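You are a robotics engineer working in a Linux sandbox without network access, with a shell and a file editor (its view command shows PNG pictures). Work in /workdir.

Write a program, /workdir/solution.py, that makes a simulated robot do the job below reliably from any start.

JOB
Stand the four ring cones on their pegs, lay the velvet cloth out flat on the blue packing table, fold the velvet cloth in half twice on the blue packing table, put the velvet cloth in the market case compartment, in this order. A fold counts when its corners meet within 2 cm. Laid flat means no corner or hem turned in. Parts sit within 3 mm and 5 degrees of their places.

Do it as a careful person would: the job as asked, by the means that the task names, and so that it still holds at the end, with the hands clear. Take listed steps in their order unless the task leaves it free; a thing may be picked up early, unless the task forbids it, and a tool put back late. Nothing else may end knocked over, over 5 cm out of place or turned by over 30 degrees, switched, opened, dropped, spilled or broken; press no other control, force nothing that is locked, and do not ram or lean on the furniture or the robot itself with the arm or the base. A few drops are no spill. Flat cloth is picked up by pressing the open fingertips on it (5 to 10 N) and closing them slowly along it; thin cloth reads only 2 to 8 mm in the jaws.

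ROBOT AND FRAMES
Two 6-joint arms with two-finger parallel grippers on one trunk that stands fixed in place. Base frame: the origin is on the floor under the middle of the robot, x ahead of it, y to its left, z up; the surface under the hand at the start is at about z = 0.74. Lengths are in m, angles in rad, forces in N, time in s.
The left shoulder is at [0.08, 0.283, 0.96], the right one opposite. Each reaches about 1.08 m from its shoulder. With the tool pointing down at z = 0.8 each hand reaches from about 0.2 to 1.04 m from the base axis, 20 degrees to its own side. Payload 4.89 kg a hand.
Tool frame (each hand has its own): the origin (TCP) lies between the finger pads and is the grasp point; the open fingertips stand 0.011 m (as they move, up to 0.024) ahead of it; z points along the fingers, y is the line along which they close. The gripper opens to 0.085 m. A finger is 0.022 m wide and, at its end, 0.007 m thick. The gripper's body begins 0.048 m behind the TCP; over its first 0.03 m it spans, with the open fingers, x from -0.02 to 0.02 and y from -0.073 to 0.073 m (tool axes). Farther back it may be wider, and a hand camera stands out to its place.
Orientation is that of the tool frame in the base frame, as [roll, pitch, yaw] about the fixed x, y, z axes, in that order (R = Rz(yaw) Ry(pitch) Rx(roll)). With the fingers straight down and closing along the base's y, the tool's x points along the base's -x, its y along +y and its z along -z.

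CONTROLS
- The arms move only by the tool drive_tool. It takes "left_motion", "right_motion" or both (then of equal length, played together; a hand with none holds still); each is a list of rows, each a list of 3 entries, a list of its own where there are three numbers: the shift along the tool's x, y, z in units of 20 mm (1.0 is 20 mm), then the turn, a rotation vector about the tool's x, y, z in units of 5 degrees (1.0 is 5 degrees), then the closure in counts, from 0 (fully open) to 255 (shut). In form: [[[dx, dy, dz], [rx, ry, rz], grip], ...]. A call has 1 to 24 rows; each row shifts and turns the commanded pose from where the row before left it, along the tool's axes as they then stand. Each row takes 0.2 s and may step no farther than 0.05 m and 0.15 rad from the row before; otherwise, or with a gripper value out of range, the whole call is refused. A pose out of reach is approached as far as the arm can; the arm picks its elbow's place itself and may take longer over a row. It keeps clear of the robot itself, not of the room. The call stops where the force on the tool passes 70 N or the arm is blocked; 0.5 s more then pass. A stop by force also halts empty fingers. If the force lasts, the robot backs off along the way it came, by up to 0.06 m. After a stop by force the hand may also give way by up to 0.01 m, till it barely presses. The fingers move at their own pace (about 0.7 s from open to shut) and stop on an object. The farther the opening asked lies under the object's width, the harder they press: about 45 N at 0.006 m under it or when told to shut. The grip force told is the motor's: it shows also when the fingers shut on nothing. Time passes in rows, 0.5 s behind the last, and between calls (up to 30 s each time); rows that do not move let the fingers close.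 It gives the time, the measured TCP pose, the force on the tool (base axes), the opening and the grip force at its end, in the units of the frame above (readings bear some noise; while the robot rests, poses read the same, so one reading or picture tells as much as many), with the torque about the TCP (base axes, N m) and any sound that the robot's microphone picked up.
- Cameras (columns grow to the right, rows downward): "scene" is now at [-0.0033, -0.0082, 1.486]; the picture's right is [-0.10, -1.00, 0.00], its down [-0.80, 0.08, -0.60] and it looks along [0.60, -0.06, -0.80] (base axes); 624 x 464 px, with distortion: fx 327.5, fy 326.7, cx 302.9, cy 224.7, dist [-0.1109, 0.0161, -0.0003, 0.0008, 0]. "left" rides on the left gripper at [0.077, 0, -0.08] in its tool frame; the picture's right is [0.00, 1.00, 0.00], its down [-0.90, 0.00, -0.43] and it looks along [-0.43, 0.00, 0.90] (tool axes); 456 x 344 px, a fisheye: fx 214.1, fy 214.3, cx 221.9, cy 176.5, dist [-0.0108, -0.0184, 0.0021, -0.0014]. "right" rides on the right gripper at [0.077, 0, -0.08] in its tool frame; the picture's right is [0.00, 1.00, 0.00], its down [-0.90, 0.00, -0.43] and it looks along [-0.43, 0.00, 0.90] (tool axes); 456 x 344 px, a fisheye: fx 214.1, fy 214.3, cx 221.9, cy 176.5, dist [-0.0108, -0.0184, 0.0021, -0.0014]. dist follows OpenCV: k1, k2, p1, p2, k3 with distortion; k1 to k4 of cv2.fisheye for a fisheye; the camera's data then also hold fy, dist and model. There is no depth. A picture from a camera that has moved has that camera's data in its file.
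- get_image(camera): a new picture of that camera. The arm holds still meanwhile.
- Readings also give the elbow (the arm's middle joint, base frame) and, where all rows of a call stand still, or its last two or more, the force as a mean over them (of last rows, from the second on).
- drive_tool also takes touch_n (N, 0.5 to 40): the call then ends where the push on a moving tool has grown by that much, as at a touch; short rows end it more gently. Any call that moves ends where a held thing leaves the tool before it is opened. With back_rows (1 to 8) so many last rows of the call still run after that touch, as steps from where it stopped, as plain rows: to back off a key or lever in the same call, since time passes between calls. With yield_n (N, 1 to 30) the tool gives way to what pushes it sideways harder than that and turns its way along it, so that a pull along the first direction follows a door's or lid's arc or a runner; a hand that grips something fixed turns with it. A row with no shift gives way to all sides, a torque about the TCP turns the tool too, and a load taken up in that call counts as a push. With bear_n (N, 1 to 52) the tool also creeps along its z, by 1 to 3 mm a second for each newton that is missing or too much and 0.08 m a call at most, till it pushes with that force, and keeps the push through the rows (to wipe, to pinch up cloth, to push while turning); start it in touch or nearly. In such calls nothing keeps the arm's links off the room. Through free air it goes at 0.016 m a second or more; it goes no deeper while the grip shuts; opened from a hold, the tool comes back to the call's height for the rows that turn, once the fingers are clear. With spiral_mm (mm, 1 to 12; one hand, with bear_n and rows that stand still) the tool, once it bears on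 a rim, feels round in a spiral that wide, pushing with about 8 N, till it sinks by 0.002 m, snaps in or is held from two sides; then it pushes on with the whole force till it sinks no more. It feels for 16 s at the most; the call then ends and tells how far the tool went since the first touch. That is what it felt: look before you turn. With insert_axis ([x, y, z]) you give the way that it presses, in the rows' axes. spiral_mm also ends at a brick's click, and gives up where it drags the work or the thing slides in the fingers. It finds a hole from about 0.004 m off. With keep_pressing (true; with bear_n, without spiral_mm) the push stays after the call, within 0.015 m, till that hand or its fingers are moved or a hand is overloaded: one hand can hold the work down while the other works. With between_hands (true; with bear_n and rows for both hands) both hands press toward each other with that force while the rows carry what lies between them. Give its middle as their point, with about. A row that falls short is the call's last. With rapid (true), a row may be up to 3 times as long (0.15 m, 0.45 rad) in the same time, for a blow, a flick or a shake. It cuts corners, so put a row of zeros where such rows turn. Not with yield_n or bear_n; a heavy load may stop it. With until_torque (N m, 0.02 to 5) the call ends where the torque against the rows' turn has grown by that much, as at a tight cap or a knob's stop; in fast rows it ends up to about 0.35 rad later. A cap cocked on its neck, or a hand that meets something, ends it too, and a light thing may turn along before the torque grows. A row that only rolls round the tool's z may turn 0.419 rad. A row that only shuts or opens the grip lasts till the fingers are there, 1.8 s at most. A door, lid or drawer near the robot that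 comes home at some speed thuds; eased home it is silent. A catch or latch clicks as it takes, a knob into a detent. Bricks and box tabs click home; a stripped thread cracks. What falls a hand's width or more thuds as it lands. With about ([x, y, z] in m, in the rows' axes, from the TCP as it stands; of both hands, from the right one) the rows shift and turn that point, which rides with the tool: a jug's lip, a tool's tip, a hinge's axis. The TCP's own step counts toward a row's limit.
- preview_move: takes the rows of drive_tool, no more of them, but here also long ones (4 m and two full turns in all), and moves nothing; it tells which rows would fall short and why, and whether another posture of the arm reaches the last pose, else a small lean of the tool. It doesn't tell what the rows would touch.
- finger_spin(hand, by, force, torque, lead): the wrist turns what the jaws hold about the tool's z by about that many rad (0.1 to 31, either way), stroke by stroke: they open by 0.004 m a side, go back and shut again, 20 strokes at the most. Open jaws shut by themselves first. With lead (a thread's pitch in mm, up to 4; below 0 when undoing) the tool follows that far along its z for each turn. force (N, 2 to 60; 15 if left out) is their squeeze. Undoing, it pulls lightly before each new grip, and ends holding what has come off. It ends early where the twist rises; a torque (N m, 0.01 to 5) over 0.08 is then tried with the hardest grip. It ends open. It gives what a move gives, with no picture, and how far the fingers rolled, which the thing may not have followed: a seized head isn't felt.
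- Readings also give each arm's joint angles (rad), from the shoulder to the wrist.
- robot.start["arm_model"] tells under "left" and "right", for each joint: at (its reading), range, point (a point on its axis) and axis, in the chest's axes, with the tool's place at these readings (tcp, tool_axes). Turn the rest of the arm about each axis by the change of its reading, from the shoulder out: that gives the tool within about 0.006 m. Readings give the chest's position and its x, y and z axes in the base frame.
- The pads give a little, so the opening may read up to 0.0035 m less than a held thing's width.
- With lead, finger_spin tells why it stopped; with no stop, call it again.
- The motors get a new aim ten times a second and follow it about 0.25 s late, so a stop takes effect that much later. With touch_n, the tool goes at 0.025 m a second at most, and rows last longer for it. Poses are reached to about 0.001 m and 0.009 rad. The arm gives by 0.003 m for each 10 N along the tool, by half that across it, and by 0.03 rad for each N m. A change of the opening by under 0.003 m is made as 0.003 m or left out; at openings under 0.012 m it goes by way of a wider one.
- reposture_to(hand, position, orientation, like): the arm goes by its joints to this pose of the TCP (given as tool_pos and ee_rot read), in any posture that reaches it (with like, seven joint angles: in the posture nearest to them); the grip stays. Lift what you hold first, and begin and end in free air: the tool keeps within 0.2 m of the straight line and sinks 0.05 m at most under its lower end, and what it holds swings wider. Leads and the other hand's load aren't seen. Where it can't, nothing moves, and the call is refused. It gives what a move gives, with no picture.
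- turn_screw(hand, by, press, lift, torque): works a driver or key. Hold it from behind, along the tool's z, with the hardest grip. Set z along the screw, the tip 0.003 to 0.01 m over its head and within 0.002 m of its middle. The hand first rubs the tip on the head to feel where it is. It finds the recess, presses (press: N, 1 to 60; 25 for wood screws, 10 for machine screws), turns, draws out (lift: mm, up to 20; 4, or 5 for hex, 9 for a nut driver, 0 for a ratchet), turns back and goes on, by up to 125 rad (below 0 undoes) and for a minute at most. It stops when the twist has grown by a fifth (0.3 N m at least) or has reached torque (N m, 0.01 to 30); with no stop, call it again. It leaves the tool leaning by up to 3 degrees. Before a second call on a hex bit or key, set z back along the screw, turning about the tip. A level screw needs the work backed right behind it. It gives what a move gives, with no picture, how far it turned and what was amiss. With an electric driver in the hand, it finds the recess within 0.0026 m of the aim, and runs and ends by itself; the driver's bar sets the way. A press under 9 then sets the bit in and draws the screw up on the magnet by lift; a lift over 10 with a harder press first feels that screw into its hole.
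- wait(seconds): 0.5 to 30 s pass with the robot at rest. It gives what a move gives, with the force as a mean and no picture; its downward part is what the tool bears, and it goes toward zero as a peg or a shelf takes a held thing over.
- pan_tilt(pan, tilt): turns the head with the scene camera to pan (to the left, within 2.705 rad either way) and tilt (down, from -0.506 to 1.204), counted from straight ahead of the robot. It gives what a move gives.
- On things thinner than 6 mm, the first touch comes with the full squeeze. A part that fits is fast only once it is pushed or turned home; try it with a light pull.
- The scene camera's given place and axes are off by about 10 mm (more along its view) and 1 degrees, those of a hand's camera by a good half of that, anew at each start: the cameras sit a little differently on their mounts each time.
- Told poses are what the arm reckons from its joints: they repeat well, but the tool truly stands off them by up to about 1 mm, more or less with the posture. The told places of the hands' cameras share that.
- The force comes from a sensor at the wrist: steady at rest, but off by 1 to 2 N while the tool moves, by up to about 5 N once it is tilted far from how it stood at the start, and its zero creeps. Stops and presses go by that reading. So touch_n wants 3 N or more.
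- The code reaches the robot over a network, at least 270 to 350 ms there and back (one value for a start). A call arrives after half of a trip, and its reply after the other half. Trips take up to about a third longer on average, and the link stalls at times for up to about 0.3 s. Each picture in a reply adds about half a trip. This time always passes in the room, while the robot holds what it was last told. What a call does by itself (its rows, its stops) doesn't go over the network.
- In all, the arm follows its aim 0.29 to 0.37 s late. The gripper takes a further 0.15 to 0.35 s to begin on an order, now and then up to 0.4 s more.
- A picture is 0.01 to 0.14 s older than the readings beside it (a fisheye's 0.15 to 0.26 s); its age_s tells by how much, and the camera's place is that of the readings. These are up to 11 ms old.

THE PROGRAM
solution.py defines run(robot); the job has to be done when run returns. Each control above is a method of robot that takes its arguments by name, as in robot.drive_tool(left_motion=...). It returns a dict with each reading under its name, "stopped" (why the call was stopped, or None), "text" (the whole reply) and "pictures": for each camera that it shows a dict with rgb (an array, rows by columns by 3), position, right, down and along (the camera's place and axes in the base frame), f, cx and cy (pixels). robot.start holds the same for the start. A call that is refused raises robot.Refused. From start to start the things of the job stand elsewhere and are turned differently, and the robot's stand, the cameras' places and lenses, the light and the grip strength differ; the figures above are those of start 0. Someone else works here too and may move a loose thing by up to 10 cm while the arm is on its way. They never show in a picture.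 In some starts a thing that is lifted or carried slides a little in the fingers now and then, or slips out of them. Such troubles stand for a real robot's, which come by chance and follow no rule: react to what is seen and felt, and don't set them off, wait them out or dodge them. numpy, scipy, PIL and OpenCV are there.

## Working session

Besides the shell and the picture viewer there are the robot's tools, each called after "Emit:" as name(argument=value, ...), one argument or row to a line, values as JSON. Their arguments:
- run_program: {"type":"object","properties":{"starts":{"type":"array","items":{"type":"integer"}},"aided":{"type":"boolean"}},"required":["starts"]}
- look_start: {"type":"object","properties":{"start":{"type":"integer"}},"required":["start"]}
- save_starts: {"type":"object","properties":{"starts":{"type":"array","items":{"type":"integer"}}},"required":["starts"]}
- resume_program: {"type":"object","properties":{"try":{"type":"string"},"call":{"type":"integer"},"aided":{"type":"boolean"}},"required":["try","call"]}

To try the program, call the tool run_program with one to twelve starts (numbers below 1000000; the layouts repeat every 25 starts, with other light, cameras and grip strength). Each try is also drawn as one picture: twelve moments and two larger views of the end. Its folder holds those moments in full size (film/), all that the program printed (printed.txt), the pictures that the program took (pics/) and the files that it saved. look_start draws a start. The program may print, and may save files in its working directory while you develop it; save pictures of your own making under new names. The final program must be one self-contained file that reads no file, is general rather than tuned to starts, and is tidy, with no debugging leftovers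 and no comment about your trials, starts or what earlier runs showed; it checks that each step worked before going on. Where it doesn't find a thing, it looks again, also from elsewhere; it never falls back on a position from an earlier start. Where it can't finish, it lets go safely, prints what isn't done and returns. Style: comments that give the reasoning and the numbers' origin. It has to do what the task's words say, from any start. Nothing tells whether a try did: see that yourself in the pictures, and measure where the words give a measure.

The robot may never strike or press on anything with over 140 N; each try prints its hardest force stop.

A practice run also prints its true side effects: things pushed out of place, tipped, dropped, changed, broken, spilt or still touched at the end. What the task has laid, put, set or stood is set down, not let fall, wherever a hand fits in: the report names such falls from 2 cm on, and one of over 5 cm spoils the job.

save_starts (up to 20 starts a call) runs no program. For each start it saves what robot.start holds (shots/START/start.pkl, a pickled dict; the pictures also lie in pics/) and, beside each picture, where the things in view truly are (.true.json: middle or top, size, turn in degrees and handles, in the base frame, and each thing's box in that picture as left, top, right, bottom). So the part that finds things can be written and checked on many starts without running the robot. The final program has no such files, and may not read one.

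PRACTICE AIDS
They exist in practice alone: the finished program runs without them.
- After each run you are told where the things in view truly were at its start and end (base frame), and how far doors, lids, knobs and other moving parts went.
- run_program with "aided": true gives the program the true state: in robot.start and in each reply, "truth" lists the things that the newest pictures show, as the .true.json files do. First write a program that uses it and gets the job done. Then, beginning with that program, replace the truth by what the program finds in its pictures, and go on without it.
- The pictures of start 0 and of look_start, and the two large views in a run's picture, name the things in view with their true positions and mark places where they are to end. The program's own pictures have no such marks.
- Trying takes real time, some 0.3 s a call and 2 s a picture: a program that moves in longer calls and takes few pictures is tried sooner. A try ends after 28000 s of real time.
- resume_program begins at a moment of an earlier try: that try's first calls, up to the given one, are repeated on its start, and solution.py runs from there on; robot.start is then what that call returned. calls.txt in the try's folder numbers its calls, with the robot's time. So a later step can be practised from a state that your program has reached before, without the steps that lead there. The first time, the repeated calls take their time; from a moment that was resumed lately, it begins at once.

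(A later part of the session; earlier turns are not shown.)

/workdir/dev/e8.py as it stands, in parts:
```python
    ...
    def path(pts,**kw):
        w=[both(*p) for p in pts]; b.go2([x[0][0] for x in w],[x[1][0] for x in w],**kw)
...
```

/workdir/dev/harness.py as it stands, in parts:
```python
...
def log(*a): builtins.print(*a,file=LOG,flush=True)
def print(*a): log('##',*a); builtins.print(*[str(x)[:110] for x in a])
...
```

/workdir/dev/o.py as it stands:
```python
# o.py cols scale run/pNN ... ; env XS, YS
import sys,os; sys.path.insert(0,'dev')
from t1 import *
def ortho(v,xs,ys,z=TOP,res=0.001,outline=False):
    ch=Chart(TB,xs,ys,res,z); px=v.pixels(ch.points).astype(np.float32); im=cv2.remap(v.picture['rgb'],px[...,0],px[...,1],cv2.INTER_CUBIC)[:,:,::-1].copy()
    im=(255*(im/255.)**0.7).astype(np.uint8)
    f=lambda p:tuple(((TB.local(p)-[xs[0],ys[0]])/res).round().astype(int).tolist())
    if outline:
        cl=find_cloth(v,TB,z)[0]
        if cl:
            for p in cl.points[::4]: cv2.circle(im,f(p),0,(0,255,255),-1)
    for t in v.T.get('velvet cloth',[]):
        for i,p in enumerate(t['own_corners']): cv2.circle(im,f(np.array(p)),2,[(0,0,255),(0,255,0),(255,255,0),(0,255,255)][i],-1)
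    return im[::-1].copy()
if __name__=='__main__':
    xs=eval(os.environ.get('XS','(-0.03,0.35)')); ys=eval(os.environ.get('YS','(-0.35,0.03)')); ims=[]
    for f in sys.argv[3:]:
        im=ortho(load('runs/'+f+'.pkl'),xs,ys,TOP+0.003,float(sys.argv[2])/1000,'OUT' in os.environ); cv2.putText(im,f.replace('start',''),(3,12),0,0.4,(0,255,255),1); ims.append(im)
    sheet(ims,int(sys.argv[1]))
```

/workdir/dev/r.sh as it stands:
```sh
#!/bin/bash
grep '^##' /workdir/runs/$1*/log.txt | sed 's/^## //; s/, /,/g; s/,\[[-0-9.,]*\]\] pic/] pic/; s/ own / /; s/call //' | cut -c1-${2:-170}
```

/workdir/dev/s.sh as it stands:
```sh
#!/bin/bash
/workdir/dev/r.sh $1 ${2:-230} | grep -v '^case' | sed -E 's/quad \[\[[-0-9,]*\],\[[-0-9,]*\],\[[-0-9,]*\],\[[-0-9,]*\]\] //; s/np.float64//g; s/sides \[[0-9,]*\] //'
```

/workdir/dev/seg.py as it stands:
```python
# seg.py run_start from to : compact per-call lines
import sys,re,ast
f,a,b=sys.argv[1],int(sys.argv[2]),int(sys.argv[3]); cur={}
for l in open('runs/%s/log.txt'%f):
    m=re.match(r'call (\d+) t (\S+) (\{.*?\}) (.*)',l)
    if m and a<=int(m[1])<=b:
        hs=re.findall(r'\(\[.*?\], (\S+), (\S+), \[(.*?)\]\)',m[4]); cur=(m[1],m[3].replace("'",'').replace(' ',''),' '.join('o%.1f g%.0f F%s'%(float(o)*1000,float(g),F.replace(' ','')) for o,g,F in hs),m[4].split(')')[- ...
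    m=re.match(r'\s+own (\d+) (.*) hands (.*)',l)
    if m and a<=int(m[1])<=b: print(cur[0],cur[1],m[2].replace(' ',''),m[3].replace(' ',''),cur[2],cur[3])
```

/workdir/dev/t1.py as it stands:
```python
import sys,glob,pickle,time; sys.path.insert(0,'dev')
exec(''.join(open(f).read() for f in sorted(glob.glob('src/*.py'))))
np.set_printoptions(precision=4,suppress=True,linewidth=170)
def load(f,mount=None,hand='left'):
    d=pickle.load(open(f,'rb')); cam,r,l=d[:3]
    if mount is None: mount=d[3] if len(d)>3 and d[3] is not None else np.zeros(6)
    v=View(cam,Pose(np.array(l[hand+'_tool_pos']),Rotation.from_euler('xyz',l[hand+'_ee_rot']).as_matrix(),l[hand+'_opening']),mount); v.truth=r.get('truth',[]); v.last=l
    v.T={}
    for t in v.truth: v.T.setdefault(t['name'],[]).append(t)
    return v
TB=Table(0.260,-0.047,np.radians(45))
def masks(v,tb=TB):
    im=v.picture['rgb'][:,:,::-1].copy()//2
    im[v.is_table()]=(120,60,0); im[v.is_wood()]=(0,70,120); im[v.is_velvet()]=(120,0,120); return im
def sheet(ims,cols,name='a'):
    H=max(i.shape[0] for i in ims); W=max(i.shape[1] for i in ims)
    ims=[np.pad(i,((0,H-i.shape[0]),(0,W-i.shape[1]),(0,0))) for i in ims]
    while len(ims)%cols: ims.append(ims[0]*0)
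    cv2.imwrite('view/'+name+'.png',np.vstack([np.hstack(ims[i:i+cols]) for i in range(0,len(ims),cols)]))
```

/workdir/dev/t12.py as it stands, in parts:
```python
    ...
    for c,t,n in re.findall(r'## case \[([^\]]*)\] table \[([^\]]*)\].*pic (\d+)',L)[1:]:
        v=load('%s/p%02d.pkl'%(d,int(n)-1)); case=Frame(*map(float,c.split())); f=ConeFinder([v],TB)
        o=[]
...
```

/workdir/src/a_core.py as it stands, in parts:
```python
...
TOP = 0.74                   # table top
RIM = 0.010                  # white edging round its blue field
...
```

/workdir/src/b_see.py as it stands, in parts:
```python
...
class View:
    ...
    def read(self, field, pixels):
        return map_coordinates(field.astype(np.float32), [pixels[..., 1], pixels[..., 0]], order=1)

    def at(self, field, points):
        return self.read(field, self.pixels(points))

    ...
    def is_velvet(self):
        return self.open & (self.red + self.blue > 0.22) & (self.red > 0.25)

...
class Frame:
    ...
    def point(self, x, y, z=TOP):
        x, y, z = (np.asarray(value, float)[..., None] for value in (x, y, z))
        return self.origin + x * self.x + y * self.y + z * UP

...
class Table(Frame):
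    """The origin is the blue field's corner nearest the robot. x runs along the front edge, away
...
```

View /workdir/view/a.png

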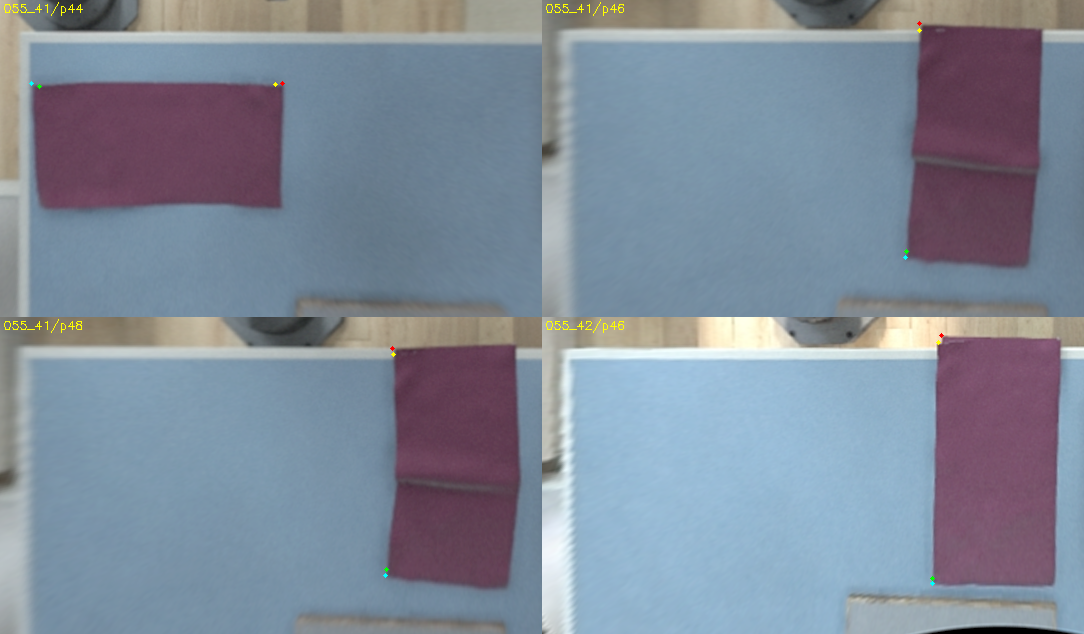

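```bash
cd /workdir; cat > dev/t9.py <<'E'
import re,glob,sys
for d in sorted(glob.glob('runs/04[5-9]_*')+glob.glob('runs/05*')):
    L=open(d+'/log.txt').read().split('\n'); seq=[]; last=None; tops=[]
    for l in L:
        m=re.match(r'call (\d+) t (\S+) (\{.*?\}) (.*)',l)
        if m:
            hs=re.findall(r'\(\[(.*?)\], (\S+), (\S+), \[(.*?)\]\)',m[4])
            if len(hs)==1 and 0.06<float(hs[0][1])<0.072 and 'bear_n' in m[3]: seq.append((int(m[1]),round(float(hs[0][1])*1000,1),float(hs[0][2]),float(hs[0][3].split(',')[2]),'L' if 'left the tool' in l else ''))
            elif len(hs)==1 and 0.06<float(hs[0][1])<0.072 and 'touch_n' in m[3]: seq=[(int(m[1]),round(float(hs[0][1])*1000,1),0,0,'')]
        m=re.match(r'## find call (\d+).* top (\S+)',l)
        if m:
            if len(seq)>1: print(d[5:],seq[0][0],'top %s->%s'%(last,m[2]),'RUCK' if last and float(m[2])-float(last)>0.004 else '    ',' '.join('%.1f/g%.0f/F%.0f%s'%s[1:] for s in seq))
            seq=[]; last=m[2]
E
python3 dev/t9.py | awk '{print}' | cut -c1-150 | grep -E 'RUCK|L|g[2-9]' ; python3 dev/t9.py | wc -l;  python3 dev/t9.py | grep -vE 'RUCK|L|g[2-9]' | cut -c1-130 | tail -32
```

```text
045_start0 224 top 0.756->0.755      67.2/g0/F0 64.8/g2/F4 64.5/g1/F4
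045_start10 201 top 0.753->0.763 RUCK 67.2/g0/F0 66.4/g0/F2 66.4/g1/F3 66.4/g1/F3 66.4/g1/F4
045_start11 204 top 0.755->0.755      66.7/g0/F0 67.2/g2/F4 66.7/g2/F5
045_start3 213 top 0.76->0.759      68.0/g0/F0 65.5/g3/F5 65.5/g2/F5
045_start4 191 top 0.754->0.753      67.1/g0/F0 65.5/g2/F6 65.5/g1/F3 65.5/g1/F6
045_start4 215 top 0.776->0.773      66.7/g0/F0 67.1/g1/F4 65.5/g2/F4
045_start6 196 top 0.754->0.752      66.5/g0/F0 66.5/g1/F5 66.5/g1/F5 66.5/g2/F6
045_start8 190 top 0.752->0.749      67.1/g0/F0 66.4/g0/F2 66.4/g0/F4 66.4/g1/F3 66.8/g2/F6
053_start16 190 top 0.755->0.761 RUCK 67.3/g0/F0 67.3/g3/F6 66.2/g1/F2 67.0/g1/F4
053_start16 203 top 0.761->0.77 RUCK 65.5/g0/F0 66.2/g1/F5 67.3/g1/F4
053_start16 215 top 0.77->0.762      65.9/g0/F0 67.0/g2/F6 67.0/g2/F5
053_start16 246 top 0.764->0.763      64.8/g0/F0 65.9/g1/F5 67.0/g2/F4
053_start17 204 top 0.759->0.76      67.5/g0/F0 66.9/g2/F5 66.4/g1/F6 66.4/g2/F6
053_start19 213 top 0.752->0.759 RUCK 67.3/g0/F0 63.3/g3/F7 62.9/g1/F3 63.3/g1/F6
053_start19 226 top 0.759->0.765 RUCK 66.9/g0/F0 67.3/g2/F4 67.3/g1/F4
053_start19 261 top 0.775->0.772      66.9/g0/F0 67.3/g1/F3 66.3/g2/F4
053_start19 270 top 0.772->0.77      65.5/g0/F0 65.9/g1/F4 65.9/g2/F4
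053_start19 434 top 0.765->0.767      65.2/g0/F0 65.5/g1/F5 65.5/g2/F4
053_start19 444 top 0.767->0.762      65.2/g0/F0 65.5/g1/F5 65.5/g2/F5
053_start19 480 top 0.757->0.764 RUCK 65.9/g0/F0 66.3/g1/F4 66.3/g1/F3
053_start19 579 top 0.753->0.751      66.9/g0/F0 65.5/g1/F5 65.5/g2/F5 65.5/g1/F5
053_start20 194 top 0.752->0.751      67.2/g0/F0 66.8/g2/F5 66.4/g1/F4 66.4/g1/F5
053_start20 218 top 0.762->0.761      66.8/g0/F0 66.0/g1/F4 66.4/g2/F5
055_start28 221 top 0.752->0.75      66.1/g0/F0 66.5/g2/F5 66.5/g2/F4 66.5/g1/F4
055_start28 245 top 0.761->0.76      67.3/g0/F0 66.9/g1/F4 66.5/g2/F5
055_start29 238 top 0.761->0.762      66.3/g0/F0 66.8/g2/F5 66.8/g1/F3
055_start31 209 top 0.754->0.754      67.3/g0/F0 65.6/g0/F6 65.6/g2/F4 65.6/g2/F4
055_start31 233 top 0.762->0.762      65.3/g0/F0 65.6/g1/F3 66.0/g2/F5
055_start38 186 top 0.757->0.763 RUCK 66.1/g0/F0 66.5/g1/F4 66.5/g2/F6
055_start41 198 top 0.752->0.764 RUCK 66.9/g0/F0 66.9/g0/F1 66.9/g0/F4 64.9/g4/F8 64.5/g2/F5
055_start41 232 top 0.768->0.768      67.5/g0/F0 65.1/g2/F4 65.1/g0/F3
055_start49 236 top 0.762->0.762      64.8/g0/F0 65.3/g0/F4 65.5/g2/F5
92
053_start18 194 top 0.754->0.753      65.9/g0/F0 65.9/g1/F3 65.9/g1/F5 65.9/g1/F4
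053_start18 218 top 0.763->0.763      66.3/g0/F0 66.3/g1/F4 66.7/g1/F5
053_start19 238 top 0.765->0.759      66.3/g0/F0 66.9/g1/F4 66.9/g1/F6
053_start19 314 top 0.796->0.795      65.5/g0/F0 65.5/g1/F4 65.9/g1/F4
053_start19 470 top 0.757->0.757      66.9/g0/F0 66.9/g1/F5 67.3/g1/F5
053_start19 535 top 0.756->0.75      66.3/g0/F0 66.9/g1/F4 66.9/g1/F4
053_start19 603 top 0.761->0.76      65.2/g0/F0 65.5/g1/F4 65.5/g1/F4
053_start21 188 top 0.752->0.749      65.9/g0/F0 66.4/g1/F3 66.4/g1/F4 66.4/g0/F5
053_start21 212 top 0.762->0.762      68.0/g0/F0 66.4/g1/F4 66.4/g1/F4
053_start22 188 top 0.753->0.75      66.3/g0/F0 66.3/g1/F5 66.3/g1/F4 66.3/g1/F5
053_start22 212 top 0.763->0.763      64.9/g0/F0 65.3/g1/F4 65.3/g1/F5
055_start27 208 top 0.753->0.75      66.2/g0/F0 66.2/g0/F1 66.2/g1/F4 66.2/g1/F4 66.2/g1/F4
055_start27 233 top 0.762->0.761      64.8/g0/F0 65.1/g0/F4 65.1/g0/F4
055_start29 204 top 0.75->0.749      67.6/g0/F0 66.3/g0/F5 66.3/g1/F3 66.3/g1/F5
055_start29 228 top 0.762->0.761      67.1/g0/F0 66.3/g0/F2 66.3/g1/F4 66.8/g1/F5
055_start34 198 top 0.754->0.753      66.5/g0/F0 66.8/g1/F5 66.8/g1/F4 66.5/g1/F4
055_start34 222 top 0.762->0.762      66.0/g0/F0 66.5/g1/F5 66.5/g1/F6
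055_start35 246 top 0.753->0.75      66.4/g0/F0 66.8/g1/F5 66.4/g0/F3 66.8/g1/F4
055_start35 270 top 0.762->0.761      65.2/g0/F0 65.6/g1/F5 66.0/g1/F5
055_start38 343 top 0.751->0.751      66.5/g0/F0 66.5/g1/F4 66.5/g0/F3 66.5/g1/F4
055_start38 367 top 0.768->0.766      66.1/g0/F0 66.5/g1/F4 66.5/g0/F3
055_start41 209 top 0.764->0.767      64.9/g0/F0 65.1/g1/F4 65.1/g1/F2
055_start42 207 top 0.753->0.752      65.9/g0/F0 66.3/g0/F3 66.3/g0/F3 66.3/g1/F4
055_start42 231 top 0.762->0.762      67.9/g0/F0 65.1/g1/F4 65.5/g1/F6
055_start44 208 top 0.749->0.75      65.9/g0/F0 66.2/g1/F5 66.2/g0/F3 66.2/g1/F4
055_start44 232 top 0.762->0.762      65.2/g0/F0 65.2/g1/F5 65.2/g0/F3
055_start44 241 top 0.762->0.762      65.2/g0/F0 65.2/g0/F4 65.5/g1/F4
055_start48 184 top 0.76->0.761      65.2/g0/F0 65.5/g1/F6 65.2/g1/F4
055_start48 261 top 0.755->0.753      68.0/g0/F0 68.0/g0/F1 65.5/g1/F5 65.2/g1/F4 65.2/g1/F4
055_start48 286 top 0.761->0.758      67.2/g0/F0 65.5/g1/F4 65.5/g1/F5
055_start48 295 top 0.758->0.76      66.4/g0/F0 66.4/g0/F3 66.4/g0/F2
055_start49 212 top 0.749->0.749      66.0/g0/F0 66.5/g1/F4 66.5/g1/F5 66.5/g1/F4
```

```bash
cd /workdir; cat > dev/t10.py <<'E'
import re,glob,sys
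for d in sorted(glob.glob('runs/045_*')+glob.glob('runs/05[35]*')):
    L=open(d+'/log.txt').read().split('\n'); out=[]; seq=None
    for l in L:
        m=re.match(r'## take_at_edge call (\d+).* o(\S+) g(\S+) o',l)
        if m: seq=[m[2]+'g'+m[3]]
        m=re.match(r'call (\d+) t (\S+) (\{.*?\}) (.*)',l)
        if m and seq is not None:
            hs=re.findall(r'\(\[(.*?)\], (\S+), (\S+), \[(.*?)\]\)',m[4])
            if float(hs[0][1])<0.008: seq.append('%.1f'%(float(hs[0][1])*1000))
        m=re.match(r'## (second_fold|stow) call.*GAP3d (\d+)',l)
        if m and seq: out.append(','.join(seq)+' G'+m[2]); seq=None
        m=re.match(r'## find call.*box \[(\d+).0, (\d+).0\].*GAP3d',l)
        if m and out and out[-1].split()[-1][0]=='G': out[-1]+=' box%sx%s'%(m[1],m[2])
    print(d[5:].replace('start',''),' | '.join(out))
E
python3 dev/t10.py
```

```text
045_0 2.4g44,2.4,2.4 G9 box150x150 | 4.1g45,4.1,4.1,4.1 G13 box148x154
045_1 2.6g40,2.6,2.6 G7 box149x154 | 3.8g40,3.8,3.8,3.8 G9 box150x155
045_10 2.3g32,2.3,2.3 G24 box150x154 | 4.0g32,4.0,4.0,4.0 G24 box152x160
045_11 2.9g21,2.9,2.9 G13 box151x152 | 4.3g21,4.3,4.3,4.3 G13 box149x154
045_2 
045_3 2.3g40,2.3,2.3 G19 box150x150 | 4.0g40,4.0,4.0,4.0 G18 box149x155
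045_4 2.3g44,2.3,2.3 G23 box150x151 | 3.9g44,3.9,3.9,3.9 G21 box152x157
045_5 2.5g45,2.5,2.5 G13 box149x151 | 4.3g12,4.3,4.3,4.3 G14 box153x156
045_6 2.5g31,2.5,2.5 G18 box149x151 | 4.0g31,4.0,4.0,4.0 G18 box151x155
045_7 2.3g32,2.3,2.3 G10 box148x152 | 3.9g32,3.9,3.9,3.9 G12 box149x154
045_8 2.3g30,2.9,2.9 G13 box149x152 | 4.0g30,4.0,4.0,4.0 G14 box150x156
045_9 2.5g44,2.5,2.5 G20 box148x151 | 3.5g44,3.5,3.5,3.2 G21 box155x163
053_12 2.4g28,2.4,2.4 G13 box148x151 | 4.0g28,4.0,4.0,4.0 G11 box149x155
053_13 2.5g33,2.5,2.5 G25 box151x152 | 4.0g33,4.0,4.0,4.0 G12 box148x156
053_14 2.3g36,2.3,2.3 G13 box148x152 | 3.9g36,3.9,3.9,3.9 G13 box149x153
053_15 2.9g23,2.9,2.9 G13 box148x151 | 4.4g22,4.4,4.4,4.4 G13 box154x155
053_16 2.5g21,2.2,1.4 G25 box156x158 | 4.3g13,4.3,4.3,4.3 G26 box155x160
053_17 2.5g27,2.5,2.5 G40 box151x152 | 3.1g27,3.1,3.1,3.1 G30 box160x163
053_18 2.3g42,2.3,2.3 G9 box149x152 | 3.9g42,3.9,3.9,3.9 G13 box153x158
053_19 1.5g44,1.5,1.5 G112 | 3.2g44,3.2,3.2,3.2 G112 | 2.9g11,2.9,2.9 G18 box148x152 | 4.0g44,4.0,4.0,3.6 G20 box152x155
053_20 2.9g24,2.9,2.3 G14 box148x151 | 4.4g24,4.4,4.4,4.0 G13 box150x156
053_21 2.4g26,2.8,2.8 G14 box147x152 | 4.3g27,4.3,4.3,4.1 G11 box150x152
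053_22 2.4g35,2.4,2.4 G11 box151x152 | 4.1g35,4.1,4.1,4.1 G12 box151x154
053_23 
055_27 2.2g35,2.2,2.2 G16 box149x152 | 4.1g36,4.1,4.1,4.1 G12 box147x153
055_28 2.3g26,2.3,2.3 G9 box149x152 | 5.3g3,5.3,5.3,5.3 G12 box147x155
055_29 2.3g33,2.3,2.3 G10 box148x153 | 3.9g33,3.9,3.9,3.9 G9 box148x154
055_31 2.4g43,2.4,2.4 G9 box148x152 | 4.1g43,4.1,4.1,4.1 G8 box149x153
055_34 2.4g32,2.4,2.4 G20 box149x152 | 4.0g33,4.0,4.0,4.0 G15 box149x156
055_35 2.4g28,2.8,2.8 G12 box148x152 | 4.0g28,4.0,4.0,4.0 G12 box148x153
055_38 2.3g37,2.3,2.3 G28 box149x150 | 4.2g37,4.2,4.2,4.2 G21 box151x151
055_41 2.0g30,1.5,1.5 G87 | 3.3g30,3.3,3.3,3.3 G97
055_42 2.7g28,2.3,2.3 G13 box149x152 | 3.9g27,3.9,3.9,3.9 G11 box148x153
055_44 2.9g22,2.9,2.9 G10 box148x151 | 5.8g3,5.8,5.8,4.3 G10 box150x154
055_48 2.5g37,2.5,2.5 G9 box149x152 | 3.9g37,3.9,3.9,3.9 G10 box150x154
055_49 2.4g27,2.4,2.4 G15 box150x152 | 4.3g27,4.3,4.3,4.1 G11 box149x153
```

```bash
cd /workdir; dev/s.sh 055_start38 200 | sed -n '/^CONES/,/^first_fold/p' | cut -c1-170 | head -50; echo; dev/s.sh 055_start48 200 | sed -n '/^CONES/,/^first_fold/p' | cut -c1-170 | head -50
```

```text
CONES DONE 96 t 215.7
find 100 [[791,-210,1],[700,-178,1],[585,-288,1],[816,-269,1]] open 0.35 top 0.788 miss 0.191 area 0.0302 pic 23 box [166.0,2
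find 110 [[791,-210,1],[700,-178,1],[585,-288,1],[816,-269,1]] open 0.35 top 0.788 miss 0.193 area 0.0303 pic 26 box [167.0,2
find 112 [[791,-210,1],[700,-178,1],[585,-288,1],[816,-269,1]] open 0.35 top 0.788 miss 0.185 area 0.0309 pic 27 box [168.0,2
corners [([590,-288],90,(0.1)),([816,-268],102,(0.3)),([750,-151],117,(0.7)),([705,-179],138,(0.94)),([832,-207],128,(1.57))]
pinch pose left (array([ 0.7969,-0.2765]),array([ -2.859 ,-13.4505,-12.    ]))
pinch pose right (array([ 0.6061,-0.2862]),array([ 34.5459,-15.3808, 66.    ]))
spread 0.192 False 115
pinch 121 [[791,-210,1],[700,-180,1],[601,-289,26],[799,-280,1]] open 0.29 top 0.789 o1.9 g37 o2.7 g37
spread 0.222 True 124
drape 133 [[261,-177,1],[-31,-165,-10],[-26,18,-111],[236,35,-95]] open 0.66 top 0.747 
find 135 [[261,-177,1],[-31,-165,-10],[-26,18,-111],[236,35,-95]] open 0.66 top 0.747 miss 0.114 area 0.0493 pic 30 box [186.0,273.
board (array([ 0.4186,-0.3428]),(32.97597641634737)) [(array([ 0.4158,-0.3388]),33.0)] pic 33
find 153 [[261,-177,1],[-31,-165,-10],[-26,18,-111],[236,35,-95]] open 0.66 top 0.747 miss 0.114 area 0.0493 pic 34 box [186.0,274.
draw_on 161 [[296,-316,1],[1,-314,1],[-4,-18,8],[276,-23,17]] open 0.98 top 0.757 
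find 164 [[296,-316,1],[1,-314,1],[-4,-18,8],[276,-23,17]] open 0.98 top 0.757 miss 0.013 area 0.0853 pic 36 box [292.0,304.0]
smooth 171 [[298,-312,1],[4,-311,1],[-4,-18,7],[277,-22,16]] open 1.0 top 0.756 
smooth 178 [[296,-309,1],[1,-310,1],[-6,-16,3],[275,-20,17]] open 0.99 top 0.757 
find 181 [[296,-309,1],[1,-310,1],[-6,-16,3],[275,-20,17]] open 0.99 top 0.757 miss 0.014 area 0.0853 pic 37 box [297.0,299.0]
find 183 [[296,-309,1],[1,-310,1],[-6,-16,3],[275,-20,17]] open 0.99 top 0.757 miss 0.019 area 0.0856 pic 38 box [299.0,305.0]
drag 189 [[327,-290,7],[76,-306,1],[71,-14,4],[351,-18,16]] open 0.98 top 0.763 
shift 189 [[327,-290,7],[76,-306,1],[71,-14,4],[351,-18,16]] open 0.98 top 0.763 
find 191 [[327,-290,7],[76,-306,1],[71,-14,4],[351,-18,16]] open 0.98 top 0.763 miss 0.020 area 0.0853 pic 40 box [299.0,308.0]
smooth 198 [[354,-313,7],[91,-322,1],[83,-29,4],[362,-30,17]] open 0.97 top 0.757 
find 201 [[354,-313,7],[91,-322,1],[83,-29,4],[362,-30,17]] open 0.97 top 0.757 miss 0.013 area 0.0852 pic 41 box [297.0,308.0]
find 203 [[354,-313,7],[91,-322,1],[83,-29,4],[362,-30,17]] open 0.97 top 0.757 miss 0.020 area 0.0848 pic 42 box [301.0,306.0]
smooth 210 [[356,-309,8],[94,-320,1],[83,-28,4],[365,-27,16]] open 1.0 top 0.756 
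find 212 [[356,-309,8],[94,-320,1],[83,-28,4],[365,-27,16]] open 1.0 top 0.756 miss 0.013 area 0.0855 pic 43 box [299.0,307.0]
find 214 [[356,-309,8],[94,-320,1],[83,-28,4],[365,-27,16]] open 1.0 top 0.756 miss 0.019 area 0.0852 pic 44 box [300.0,309.0]
smooth 221 [[358,-306,9],[96,-318,1],[85,-25,4],[367,-24,16]] open 0.99 top 0.756 
find 223 [[358,-306,9],[96,-318,1],[85,-25,4],[367,-24,16]] open 0.99 top 0.756 miss 0.013 area 0.0857 pic 45 box [301.0,306.0]
find 225 [[358,-306,9],[96,-318,1],[85,-25,4],[367,-24,16]] open 0.99 top 0.756 miss 0.020 area 0.0853 pic 46 box [300.0,310.0]
smooth 232 [[361,-304,9],[99,-315,1],[88,-22,4],[369,-21,16]] open 0.97 top 0.756 
find 234 [[361,-304,9],[99,-315,1],[88,-22,4],[369,-21,16]] open 0.97 top 0.756 miss 0.013 area 0.0858 pic 47 box [299.0,308.0]
find 236 [[361,-304,9],[99,-315,1],[88,-22,4],[369,-21,16]] open 0.97 top 0.756 miss 0.019 area 0.0853 pic 48 box [300.0,312.0]
board (array([ 0.4519,-0.3473]),(34.68912481843148)) [(array([ 0.4484,-0.343 ]),35.0)] pic 50
find 242 [[361,-304,9],[99,-315,1],[88,-22,4],[369,-21,16]] open 0.97 top 0.756 miss 0.019 area 0.0856 pic 51 box [301.0,308.0]
corners [([90,-24],93,(0.12)),([105,-313],102,(0.24)),([375,-321],129,(0.89)),([376,-24],131,(0.93))]
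pinch pose left (array([ 0.1059,-0.0391]),array([  0., -0.,-66.]))
pinch pose right (array([ 0.1192,-0.2968]),array([ 0.,-0.,12.]))
spread 0.258 False 246
pinch 252 [[363,-301,7],[111,-299,1],[110,-33,1],[351,-15,16]] open 0.94 top 0.762 o2.3 g37 o2.3 g37
spread 0.255 False 255
drape 264 [[15,-219,1],[12,11,-51],[290,14,-69],[305,-191,17]] open 0.81 top 0.757 
find 266 [[15,-219,1],[12,11,-51],[290,14,-69],[305,-191,17]] open 0.81 top 0.757 miss 0.076 area 0.0650 pic 54 box [231.0,298.0]
board (array([ 0.4518,-0.3471]),(34.55978381258151)) [(array([ 0.4484,-0.343 ]),35.0)] pic 56
find 272 [[15,-219,1],[12,11,-51],[290,14,-69],[305,-191,17]] open 0.81 top 0.757 miss 0.080 area 0.0649 pic 57 box [231.0,297.0]
draw_on 281 [[14,-323,1],[16,-31,1],[303,-24,1],[304,-307,17]] open 1.0 top 0.757 
find 284 [[14,-323,1],[16,-31,1],[303,-24,1],[304,-307,17]] open 1.0 top 0.757 miss 0.009 area 0.0867 pic 59 box [297.0,302.0]
smooth 291 [[18,-317,1],[18,-29,1],[305,-21,1],[308,-301,17]] open 0.99 top 0.757 

CONES DONE 92 t 196.1
find 96 [[791,-211,1],[701,-179,1],[585,-289,1],[816,-269,1]] open 0.35 top 0.788 miss 0.192 area 0.0305 pic 23 box [167.0,24
find 106 [[791,-211,1],[701,-179,1],[585,-289,1],[816,-269,1]] open 0.35 top 0.788 miss 0.189 area 0.0303 pic 26 box [166.0,2
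find 108 [[791,-211,1],[701,-179,1],[585,-289,1],[816,-269,1]] open 0.35 top 0.788 miss 0.190 area 0.0308 pic 27 box [169.0,2
corners [([590,-287],94,(0.18)),([816,-270],105,(0.31)),([710,-177],135,(0.88)),([751,-151],119,(0.89)),([833,-209],121,(1.38))]
pinch pose left (array([ 0.7961,-0.277 ]),array([ -4.2493,-13.078 ,-18.    ]))
pinch pose right (array([ 0.6081,-0.2839]),array([ 24.6959,-22.2362, 48.    ]))
spread 0.189 False 111
pinch 118 [[791,-211,1],[699,-183,1],[592,-286,22],[796,-274,1]] open 0.28 top 0.788 o2.5 g37 o3.1 g12
spread 0.219 True 121
drape 130 [[262,-165,1],[-34,-149,-2],[48,54,-105],[239,30,-106]] open 0.59 top 0.759 
find 132 [[262,-165,1],[-34,-149,-2],[48,54,-105],[239,30,-106]] open 0.59 top 0.759 miss 0.135 area 0.0454 pic 30 box [173.0,274.0]
board (array([ 0.4149,-0.3238]),(36.71323375537892)) [(array([ 0.412 ,-0.3229]),37.0)] pic 33
find 150 [[262,-165,1],[-34,-149,-2],[48,54,-105],[239,30,-106]] open 0.59 top 0.759 miss 0.127 area 0.0452 pic 34 box [173.0,273.0]
draw_on 159 [[297,-315,1],[3,-318,1],[-7,-25,5],[267,-38,19]] open 0.98 top 0.759 
find 162 [[297,-315,1],[3,-318,1],[-7,-25,5],[267,-38,19]] open 0.98 top 0.759 miss 0.022 area 0.0857 pic 36 box [295.0,304.0]
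smooth 170 [[300,-312,1],[6,-315,1],[-6,-24,5],[276,-28,20]] open 1.0 top 0.76 
smooth 178 [[296,-308,1],[4,-313,1],[-9,-21,1],[273,-26,20]] open 0.99 top 0.76 
find 181 [[296,-308,1],[4,-313,1],[-9,-21,1],[273,-26,20]] open 0.99 top 0.76 miss 0.017 area 0.0859 pic 37 box [299.0,301.0]
drag 187 [[329,-295,7],[78,-308,1],[70,-18,2],[352,-25,20]] open 0.98 top 0.761 
shift 187 [[329,-295,7],[78,-308,1],[70,-18,2],[352,-25,20]] open 0.98 top 0.761 
find 189 [[329,-295,7],[78,-308,1],[70,-18,2],[352,-25,20]] open 0.98 top 0.761 miss 0.021 area 0.0856 pic 39 box [300.0,310.0]
smooth 197 [[350,-310,7],[87,-316,1],[81,-26,2],[362,-33,20]] open 0.97 top 0.76 
find 200 [[350,-310,7],[87,-316,1],[81,-26,2],[362,-33,20]] open 0.97 top 0.76 miss 0.016 area 0.0856 pic 40 box [298.0,307.0]
smooth 207 [[352,-307,7],[90,-315,1],[82,-23,1],[372,-22,8]] open 0.99 top 0.756 
find 209 [[352,-307,7],[90,-315,1],[82,-23,1],[372,-22,8]] open 0.99 top 0.756 miss 0.012 area 0.0862 pic 41 box [300.0,309.0]
find 211 [[352,-307,7],[90,-315,1],[82,-23,1],[372,-22,8]] open 0.99 top 0.756 miss 0.019 area 0.0854 pic 42 box [304.0,306.0]
smooth 218 [[365,-319,7],[101,-324,1],[97,-33,2],[385,-35,8]] open 0.97 top 0.755 
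find 221 [[365,-319,7],[101,-324,1],[97,-33,2],[385,-35,8]] open 0.97 top 0.755 miss 0.010 area 0.0859 pic 43 box [297.0,309.0]
find 223 [[365,-319,7],[101,-324,1],[97,-33,2],[385,-35,8]] open 0.97 top 0.755 miss 0.017 area 0.0855 pic 44 box [300.0,308.0]
smooth 230 [[380,-331,7],[114,-336,1],[107,-46,2],[396,-44,8]] open 0.99 top 0.755 
find 233 [[380,-331,7],[114,-336,1],[107,-46,2],[396,-44,8]] open 0.99 top 0.755 miss 0.009 area 0.0862 pic 45 box [297.0,309.0
find 235 [[380,-331,7],[114,-336,1],[107,-46,2],[396,-44,8]] open 0.99 top 0.755 miss 0.013 area 0.0857 pic 46 box [302.0,306.0
spread 0.231 False 239
reach [167. 157. 140. 153.]
reach [159. 137. 126. 135.]
pinch 248 [[382,-316,8],[111,-317,1],[108,-60,1],[399,-64,9]] open 0.88 top 0.761 o2.0 g37 o2.0 g37
first_fold 254 [[407,-51,7],[115,-51,2],[108,-49,6],[399,-51,12]] open 0.5 top 0.755 GAPS [9.0,10.0]
CONES DONE 346 t 825.4
The cones are on their pegs,and the cloth lies folded twice in the compartment.
real 1774 t 829.2
```

```bash
cd /workdir; python3 dev/seg.py 055_start38 204 232 | cut -c1-200; XS='(0.27,0.42)' YS='(-0.12,0.02)' python3 dev/o.py 4 0.55 055_start38/p41 055_start38/p42 055_start38/p43 055_start38/p44 055_start48/p40 055_start48/p41 055_start48/p42 055_start48/p44
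```

```text
204 {} [[354,-313,7],[91,-322,1],[83,-29,4],[362,-30,17]] [[326,-82,56],[-145,-172,310]] o35.0 g0 F0.6,1.1,-0.6 
205 {} [[354,-313,7],[91,-322,1],[83,-29,4],[363,-29,16]] [[364,-44,35],[-145,-172,310]] o35.0 g0 F0.2,-0.6,0.0 
206 {bear_n:5} [[354,-313,7],[91,-322,1],[83,-29,4],[362,-30,17]] [[364,-45,25],[-145,-172,310]] o35.0 g0 F0.2,-0.1,0.0 
207 {bear_n:5} [[354,-313,7],[91,-322,1],[83,-29,4],[362,-30,17]] [[364,-45,24],[-145,-172,310]] o35.0 g1 F-1.1,0.9,5.3 
208 {bear_n:5} [[356,-309,8],[94,-320,1],[83,-28,4],[359,-32,18]] [[364,-44,25],[-145,-172,310]] o19.8 g1 F0.9,-0.7,4.7 
209 {bear_n:5} [[356,-309,8],[94,-320,1],[83,-28,4],[360,-31,17]] [[364,-44,24],[-145,-172,310]] o35.3 g0 F-0.1,0.8,4.7 
210 {} [[356,-309,8],[94,-320,1],[83,-28,4],[365,-27,16]] [[364,-44,63],[-144,-172,310]] o35.3 g0 F1.1,0.3,0.2 
211 {} [[356,-309,8],[94,-320,1],[83,-28,4],[365,-27,16]] [[233,9,225],[-145,-172,310]] o85.1 g0 F0.4,0.9,-0.6 
213 {} [[356,-309,8],[94,-320,1],[83,-28,4],[365,-27,16]] [[457,13,224],[-145,-172,310]] o85.1 g0 F0.2,-0.3,-0.4 
215 {} [[356,-309,8],[94,-320,1],[83,-28,4],[365,-27,16]] [[327,-79,58],[-145,-172,310]] o35.0 g0 F1.1,0.4,0.7 
216 {} [[356,-309,8],[94,-320,1],[83,-28,4],[364,-26,17]] [[364,-40,35],[-144,-172,310]] o35.0 g0 F0.9,-0.2,0.3 
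217 {bear_n:5} [[356,-309,8],[94,-320,1],[83,-28,4],[365,-27,17]] [[364,-40,25],[-145,-172,310]] o35.0 g0 F1.1,-0.2,-0.6 
218 {bear_n:5} [[356,-309,8],[94,-320,1],[83,-28,4],[365,-27,17]] [[364,-40,24],[-145,-172,310]] o35.0 g0 F0.1,0.2,5.0 
219 {bear_n:5} [[358,-306,9],[97,-318,1],[85,-25,4],[360,-29,17]] [[364,-41,25],[-145,-172,310]] o19.8 g0 F1.1,-0.6,4.7 
220 {bear_n:5} [[358,-306,9],[96,-318,1],[85,-25,4],[363,-27,17]] [[364,-40,24],[-145,-172,310]] o35.0 g1 F0.7,1.0,2.9 
221 {} [[358,-306,9],[96,-318,1],[85,-25,4],[367,-24,16]] [[364,-40,63],[-144,-172,310]] o35.0 g0 F0.8,0.5,-0.5 
222 {} [[358,-306,9],[96,-318,1],[85,-25,4],[367,-24,16]] [[235,13,225],[-145,-172,310]] o85.1 g0 F1.4,-0.2,-0.2 
224 {} [[358,-306,9],[96,-318,1],[85,-25,4],[367,-24,16]] [[459,16,225],[-145,-172,310]] o85.1 g0 F1.9,0.1,-0.5 
226 {} [[358,-306,9],[96,-318,1],[85,-25,4],[367,-24,16]] [[330,-76,57],[-145,-172,310]] o35.0 g0 F1.1,-0.1,0.4 
227 {} [[358,-306,9],[96,-318,1],[85,-25,4],[368,-23,16]] [[366,-37,35],[-145,-172,310]] o35.0 g0 F0.9,0.6,0.6 
228 {bear_n:5} [[358,-306,9],[96,-318,1],[85,-25,4],[367,-24,16]] [[366,-37,25],[-145,-172,310]] o35.0 g0 F0.3,0.3,0.5 
229 {bear_n:5} [[358,-306,9],[96,-318,1],[85,-25,4],[366,-24,17]] [[366,-38,24],[-145,-172,310]] o35.0 g0 F-0.3,1.0,6.3 
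230 {bear_n:5} [[361,-304,9],[99,-315,1],[88,-22,4],[363,-26,17]] [[366,-38,25],[-145,-172,310]] o20.5 g0 F1.0,-0.8,5.3 
231 {bear_n:5} [[361,-304,9],[99,-315,1],[88,-22,4],[365,-26,17]] [[366,-38,24],[-145,-172,310]] o35.7 g0 F0.9,0.9,3.3 
232 {} [[361,-304,9],[99,-315,1],[88,-22,4],[369,-21,16]] [[366,-37,63],[-144,-172,310]] o35.7 g0 F1.8,0.2,-0.6 
```

View /workdir/view/a.png

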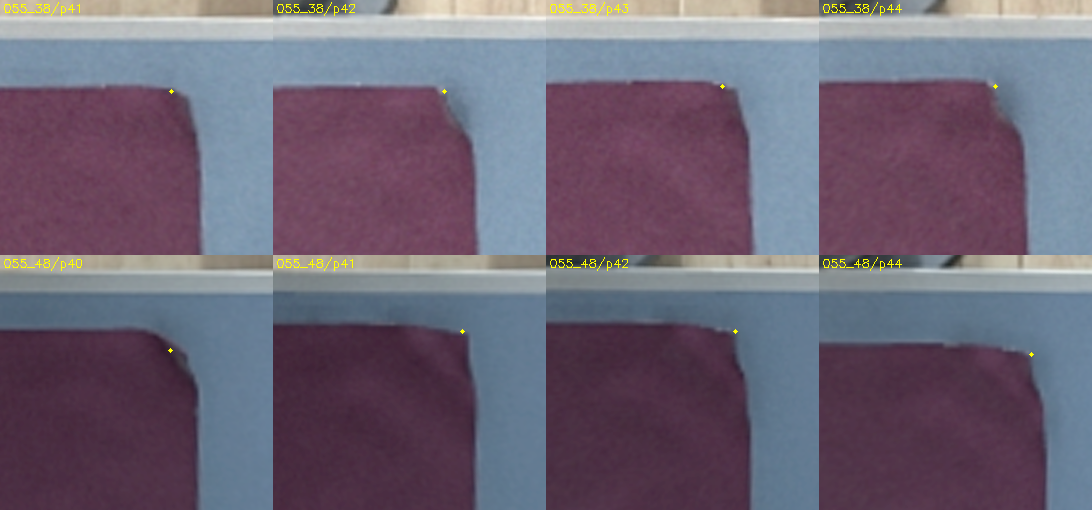

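```bash
cd /workdir; for r in 053 055; do for d in runs/${r}_start*; do echo -n "${d##*/}: "; dev/s.sh ${d##*/} 250 | sed -n '/^CONES/,/^first_fold/p' | grep -E '^(spread|drape|draw_on|smooth)' | head -6 | sed -E 's/ open.*//; s/^(drape|draw_on) [0-9]+ /\1/; s/^smooth [0-9]+ .*,(\[[-0-9,]*\])\]/s\1/; s/spread //; s/ (True|False) [0-9]+//' | tr '\n' ' ' | cut -c1-230; echo; done; done
```

```text
053_start12: 0.188 0.22 drape[[294,-161,1],[3,-193,1],[-34,31,-78],[233,38,-102]] draw_on[[308,-318,1],[14,-314,1],[12,-18,5],[286,-34,22]] s[304,-18,6] s[303,-16,8] 

053_start13: 0.187 0.22 drape[[259,-165,1],[-36,-144,-6],[51,58,-103],[235,36,-107]] draw_on[[297,-320,1],[1,-317,1],[-3,-25,5],[280,-28,19]] s[299,-8,18] s[299,-6,18] 

053_start14: 0.187 0.224 drape[[295,-158,1],[2,-187,1],[-29,27,-94],[241,35,-111]] draw_on[[307,-318,1],[13,-320,1],[8,-22,8],[293,-25,19]] s[300,-18,5] s[298,-16,6] 

053_start15: 0.187 0.217 drape[[287,-163,1],[-8,-176,1],[-27,24,-98],[242,39,-103]] draw_on[[307,-321,1],[11,-318,1],[8,-21,2],[293,-28,19]] s[303,-21,5] s[300,-18,5] 

053_start16: 0.186 0.222 drape[[289,-165,1],[-4,-180,1],[-25,14,-98],[240,38,-104]] draw_on[[306,-318,1],[13,-319,1],[4,-23,5],[286,-28,21]] s[299,-18,8] s[296,-15,8] 

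053_start17: 0.186 0.221 drape[[279,-162,1],[-16,-175,0],[-31,14,-98],[235,37,-104]] draw_on[[308,-319,1],[14,-320,1],[7,-23,1],[287,-30,22]] s[310,-9,19] s[308,-7,19] 

053_start18: 0.188 0.215 drape[[281,-169,1],[-15,-174,1],[-27,26,-100],[246,36,-99]] draw_on[[308,-318,1],[11,-315,1],[9,-18,3],[292,-25,17]] s[303,-17,6] s[301,-15,6] 

053_start19: 0.188 0.225 drape[[289,-162,1],[-5,-185,1],[-33,29,-88],[237,35,-105]] draw_on[[309,-317,1],[13,-315,1],[10,-19,6],[296,-25,18]] s[304,-17,7] s[301,-14,8] 

053_start20: 0.189 0.226 drape[[291,-141,10],[1,-180,1],[-42,26,-93],[234,26,-129]] draw_on[[307,-315,1],[12,-315,1],[6,-19,4],[291,-20,14]] s[300,-15,6] s[297,-12,8] 

053_start21: 0.188 0.221 drape[[273,-160,1],[-21,-163,-1],[-32,21,-116],[238,38,-106]] draw_on[[305,-316,1],[10,-317,1],[1,-21,1],[284,-28,22]] s[298,-19,6] s[295,-16,7] 

053_start22: 0.187 0.218 drape[[282,-163,1],[-14,-178,1],[-33,22,-99],[234,39,-105]] draw_on[[308,-316,1],[13,-318,1],[4,-21,4],[287,-27,21]] s[299,-16,7] s[296,-13,7] 

053_start23: 
055_start27: 0.188 0.224 drape[[295,-172,1],[3,-199,1],[-30,20,-80],[236,39,-90]] draw_on[[308,-316,1],[14,-318,1],[5,-21,2],[282,-31,22]] s[295,-16,1] s[294,-13,5] 

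055_start28: 0.186 0.219 drape[[278,-161,1],[-17,-157,0],[-20,25,-116],[247,34,-105]] draw_on[[304,-318,1],[12,-315,1],[8,-19,5],[286,-30,22]] s[292,-25,21] s[288,-23,21] 

055_start29: 0.187 0.218 drape[[263,-160,1],[-22,-138,-2],[17,23,-130],[234,38,-108]] draw_on[[299,-323,1],[12,-318,1],[2,-23,2],[287,-31,20]] s[297,-24,4] s[294,-21,5] 

055_start31: 0.189 0.218 drape[[277,-162,1],[-17,-164,0],[-27,14,-116],[246,35,-106]] draw_on[[305,-316,1],[11,-314,1],[6,-17,1],[290,-27,21]] s[294,-23,20] s[291,-21,21] 

055_start34: 0.186 0.221 drape[[282,-172,1],[-14,-175,1],[-20,22,-101],[243,41,-91]] draw_on[[307,-317,1],[14,-320,1],[6,-22,5],[287,-28,21]] s[295,-26,1] s[292,-23,1] 

055_start35: 0.186 0.216 drape[[281,-171,1],[-15,-176,1],[-26,22,-99],[243,40,-95]] draw_on[[307,-315,1],[12,-315,1],[7,-17,3],[290,-26,21]] s[299,-17,5] s[297,-15,6] 

055_start38: 0.192 0.222 drape[[261,-177,1],[-31,-165,-10],[-26,18,-111],[236,35,-95]] draw_on[[296,-316,1],[1,-314,1],[-4,-18,8],[276,-23,17]] s[277,-22,16] s[275,-20,17] 

055_start41: 0.187 0.219 drape[[288,-159,1],[-6,-182,1],[-32,22,-96],[236,37,-106]] draw_on[[308,-317,1],[12,-316,1],[7,-20,2],[286,-28,22]] s[298,-18,3] s[294,-12,5] 

055_start42: 0.187 0.22 drape[[270,-163,1],[-24,-160,-2],[-31,23,-116],[238,36,-104]] draw_on[[302,-315,1],[9,-314,1],[1,-18,1],[281,-30,22]] s[294,-18,5] s[291,-15,6] 

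055_start44: 0.189 0.222 drape[[287,-161,1],[-8,-178,1],[-31,21,-97],[237,37,-103]] draw_on[[305,-319,1],[12,-318,1],[5,-22,6],[284,-31,22]] s[297,-24,7] s[294,-22,7] 

055_start48: 0.189 0.219 drape[[262,-165,1],[-34,-149,-2],[48,54,-105],[239,30,-106]] draw_on[[297,-315,1],[3,-318,1],[-7,-25,5],[267,-38,19]] s[276,-28,20] s[273,-26,20] 

055_start49: 0.188 0.218 drape[[278,-161,1],[-17,-179,0],[-34,36,-97],[233,37,-104]] draw_on[[305,-316,1],[11,-317,1],[4,-20,7],[282,-31,22]] s[297,-17,3] s[295,-14,6] 
```

```bash
cd /workdir; cat dev/t1.py | head -40; cat > dev/t11.py <<'E'
import sys,re; sys.path.insert(0,'dev')
from t1 import *
for d in sorted(glob.glob('runs/045_*')+glob.glob('runs/05[35]*')):
    L=open(d+'/log.txt').read().split('\n'); out=[]; pic=None
    for l in L:
        m=re.match(r'## case \[.*?\] table \[(.*?)\]',l)
        if m: T=Table(*map(float,m[1].split()))
        m=re.match(r'## find call.* pic (\d+)',l)
        if m: pic=int(m[1])
        m=re.match(r'## middle \[(.*)\]',l)
        if m:
            v=load(d+'/p%02d.pkl'%pic); mid=float(m[1].split()[1])
            j=[v.at(v.is_velvet(),T.point(x,np.arange(RIM,RIM+0.06,0.001),TOP+0.003)).sum() for x in (0.48,0.5,0.52)]
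            half=150.5 if mid<-100 else 76.5
            out.append('exp %.0f seen %s'%(mid+half+2.5,np.round(j).astype(int)))
    print(d[5:].replace('start',''),' | '.join(out))
E
python3 dev/t11.py
```

```text
import sys,glob,pickle,time; sys.path.insert(0,'dev')
exec(''.join(open(f).read() for f in sorted(glob.glob('src/*.py'))))
np.set_printoptions(precision=4,suppress=True,linewidth=170)
def load(f,mount=None,hand='left'):
    d=pickle.load(open(f,'rb')); cam,r,l=d[:3]
    if mount is None: mount=d[3] if len(d)>3 and d[3] is not None else np.zeros(6)
    v=View(cam,Pose(np.array(l[hand+'_tool_pos']),Rotation.from_euler('xyz',l[hand+'_ee_rot']).as_matrix(),l[hand+'_opening']),mount); v.truth=r.get('truth',[]); v.last=l
    v.T={}
    for t in v.truth: v.T.setdefault(t['name'],[]).append(t)
    return v
TB=Table(0.260,-0.047,np.radians(45))
def masks(v,tb=TB):
    im=v.picture['rgb'][:,:,::-1].copy()//2
    im[v.is_table()]=(120,60,0); im[v.is_wood()]=(0,70,120); im[v.is_velvet()]=(120,0,120); return im
def sheet(ims,cols,name='a'):
    H=max(i.shape[0] for i in ims); W=max(i.shape[1] for i in ims)
    ims=[np.pad(i,((0,H-i.shape[0]),(0,W-i.shape[1]),(0,0))) for i in ims]
    while len(ims)%cols: ims.append(ims[0]*0)
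    cv2.imwrite('view/'+name+'.png',np.vstack([np.hstack(ims[i:i+cols]) for i in range(0,len(ims),cols)]))
045_0 
045_1 
045_10 
045_11 
045_2 
045_3 
045_4 
045_5 
045_6 
045_7 
045_8 
045_9 
053_12 
053_13 
053_14 
053_15 
053_16 
053_17 
053_18 
053_19 
053_20 
053_21 
053_22 
053_23 
055_27 exp 22 seen [20 19 18] | exp 26 seen [18 18 19]
055_28 exp 19 seen [15 15 14] | exp 26 seen [16 17 18]
055_29 exp 23 seen [21 19 19] | exp 24 seen [17 17 18]
055_31 exp 21 seen [18 16 16] | exp 28 seen [17 17 18]
055_34 exp 18 seen [16 14 13] | exp 26 seen [16 18 18]
055_35 exp 23 seen [18 17 17] | exp 25 seen [16 17 17]
055_38 exp 18 seen [13 13 14] | exp 27 seen [15 18 20]
055_41 exp 22 seen [6 6 7] | exp 23 seen [15 16 16]
055_42 exp 20 seen [18 18 16] | exp 26 seen [16 16 18]
055_44 exp 20 seen [17 15 16] | exp 24 seen [15 16 16]
055_48 exp 20 seen [15 15 15] | exp 24 seen [15 16 15]
055_49 exp 20 seen [17 16 16] | exp 24 seen [15 15 17]
```

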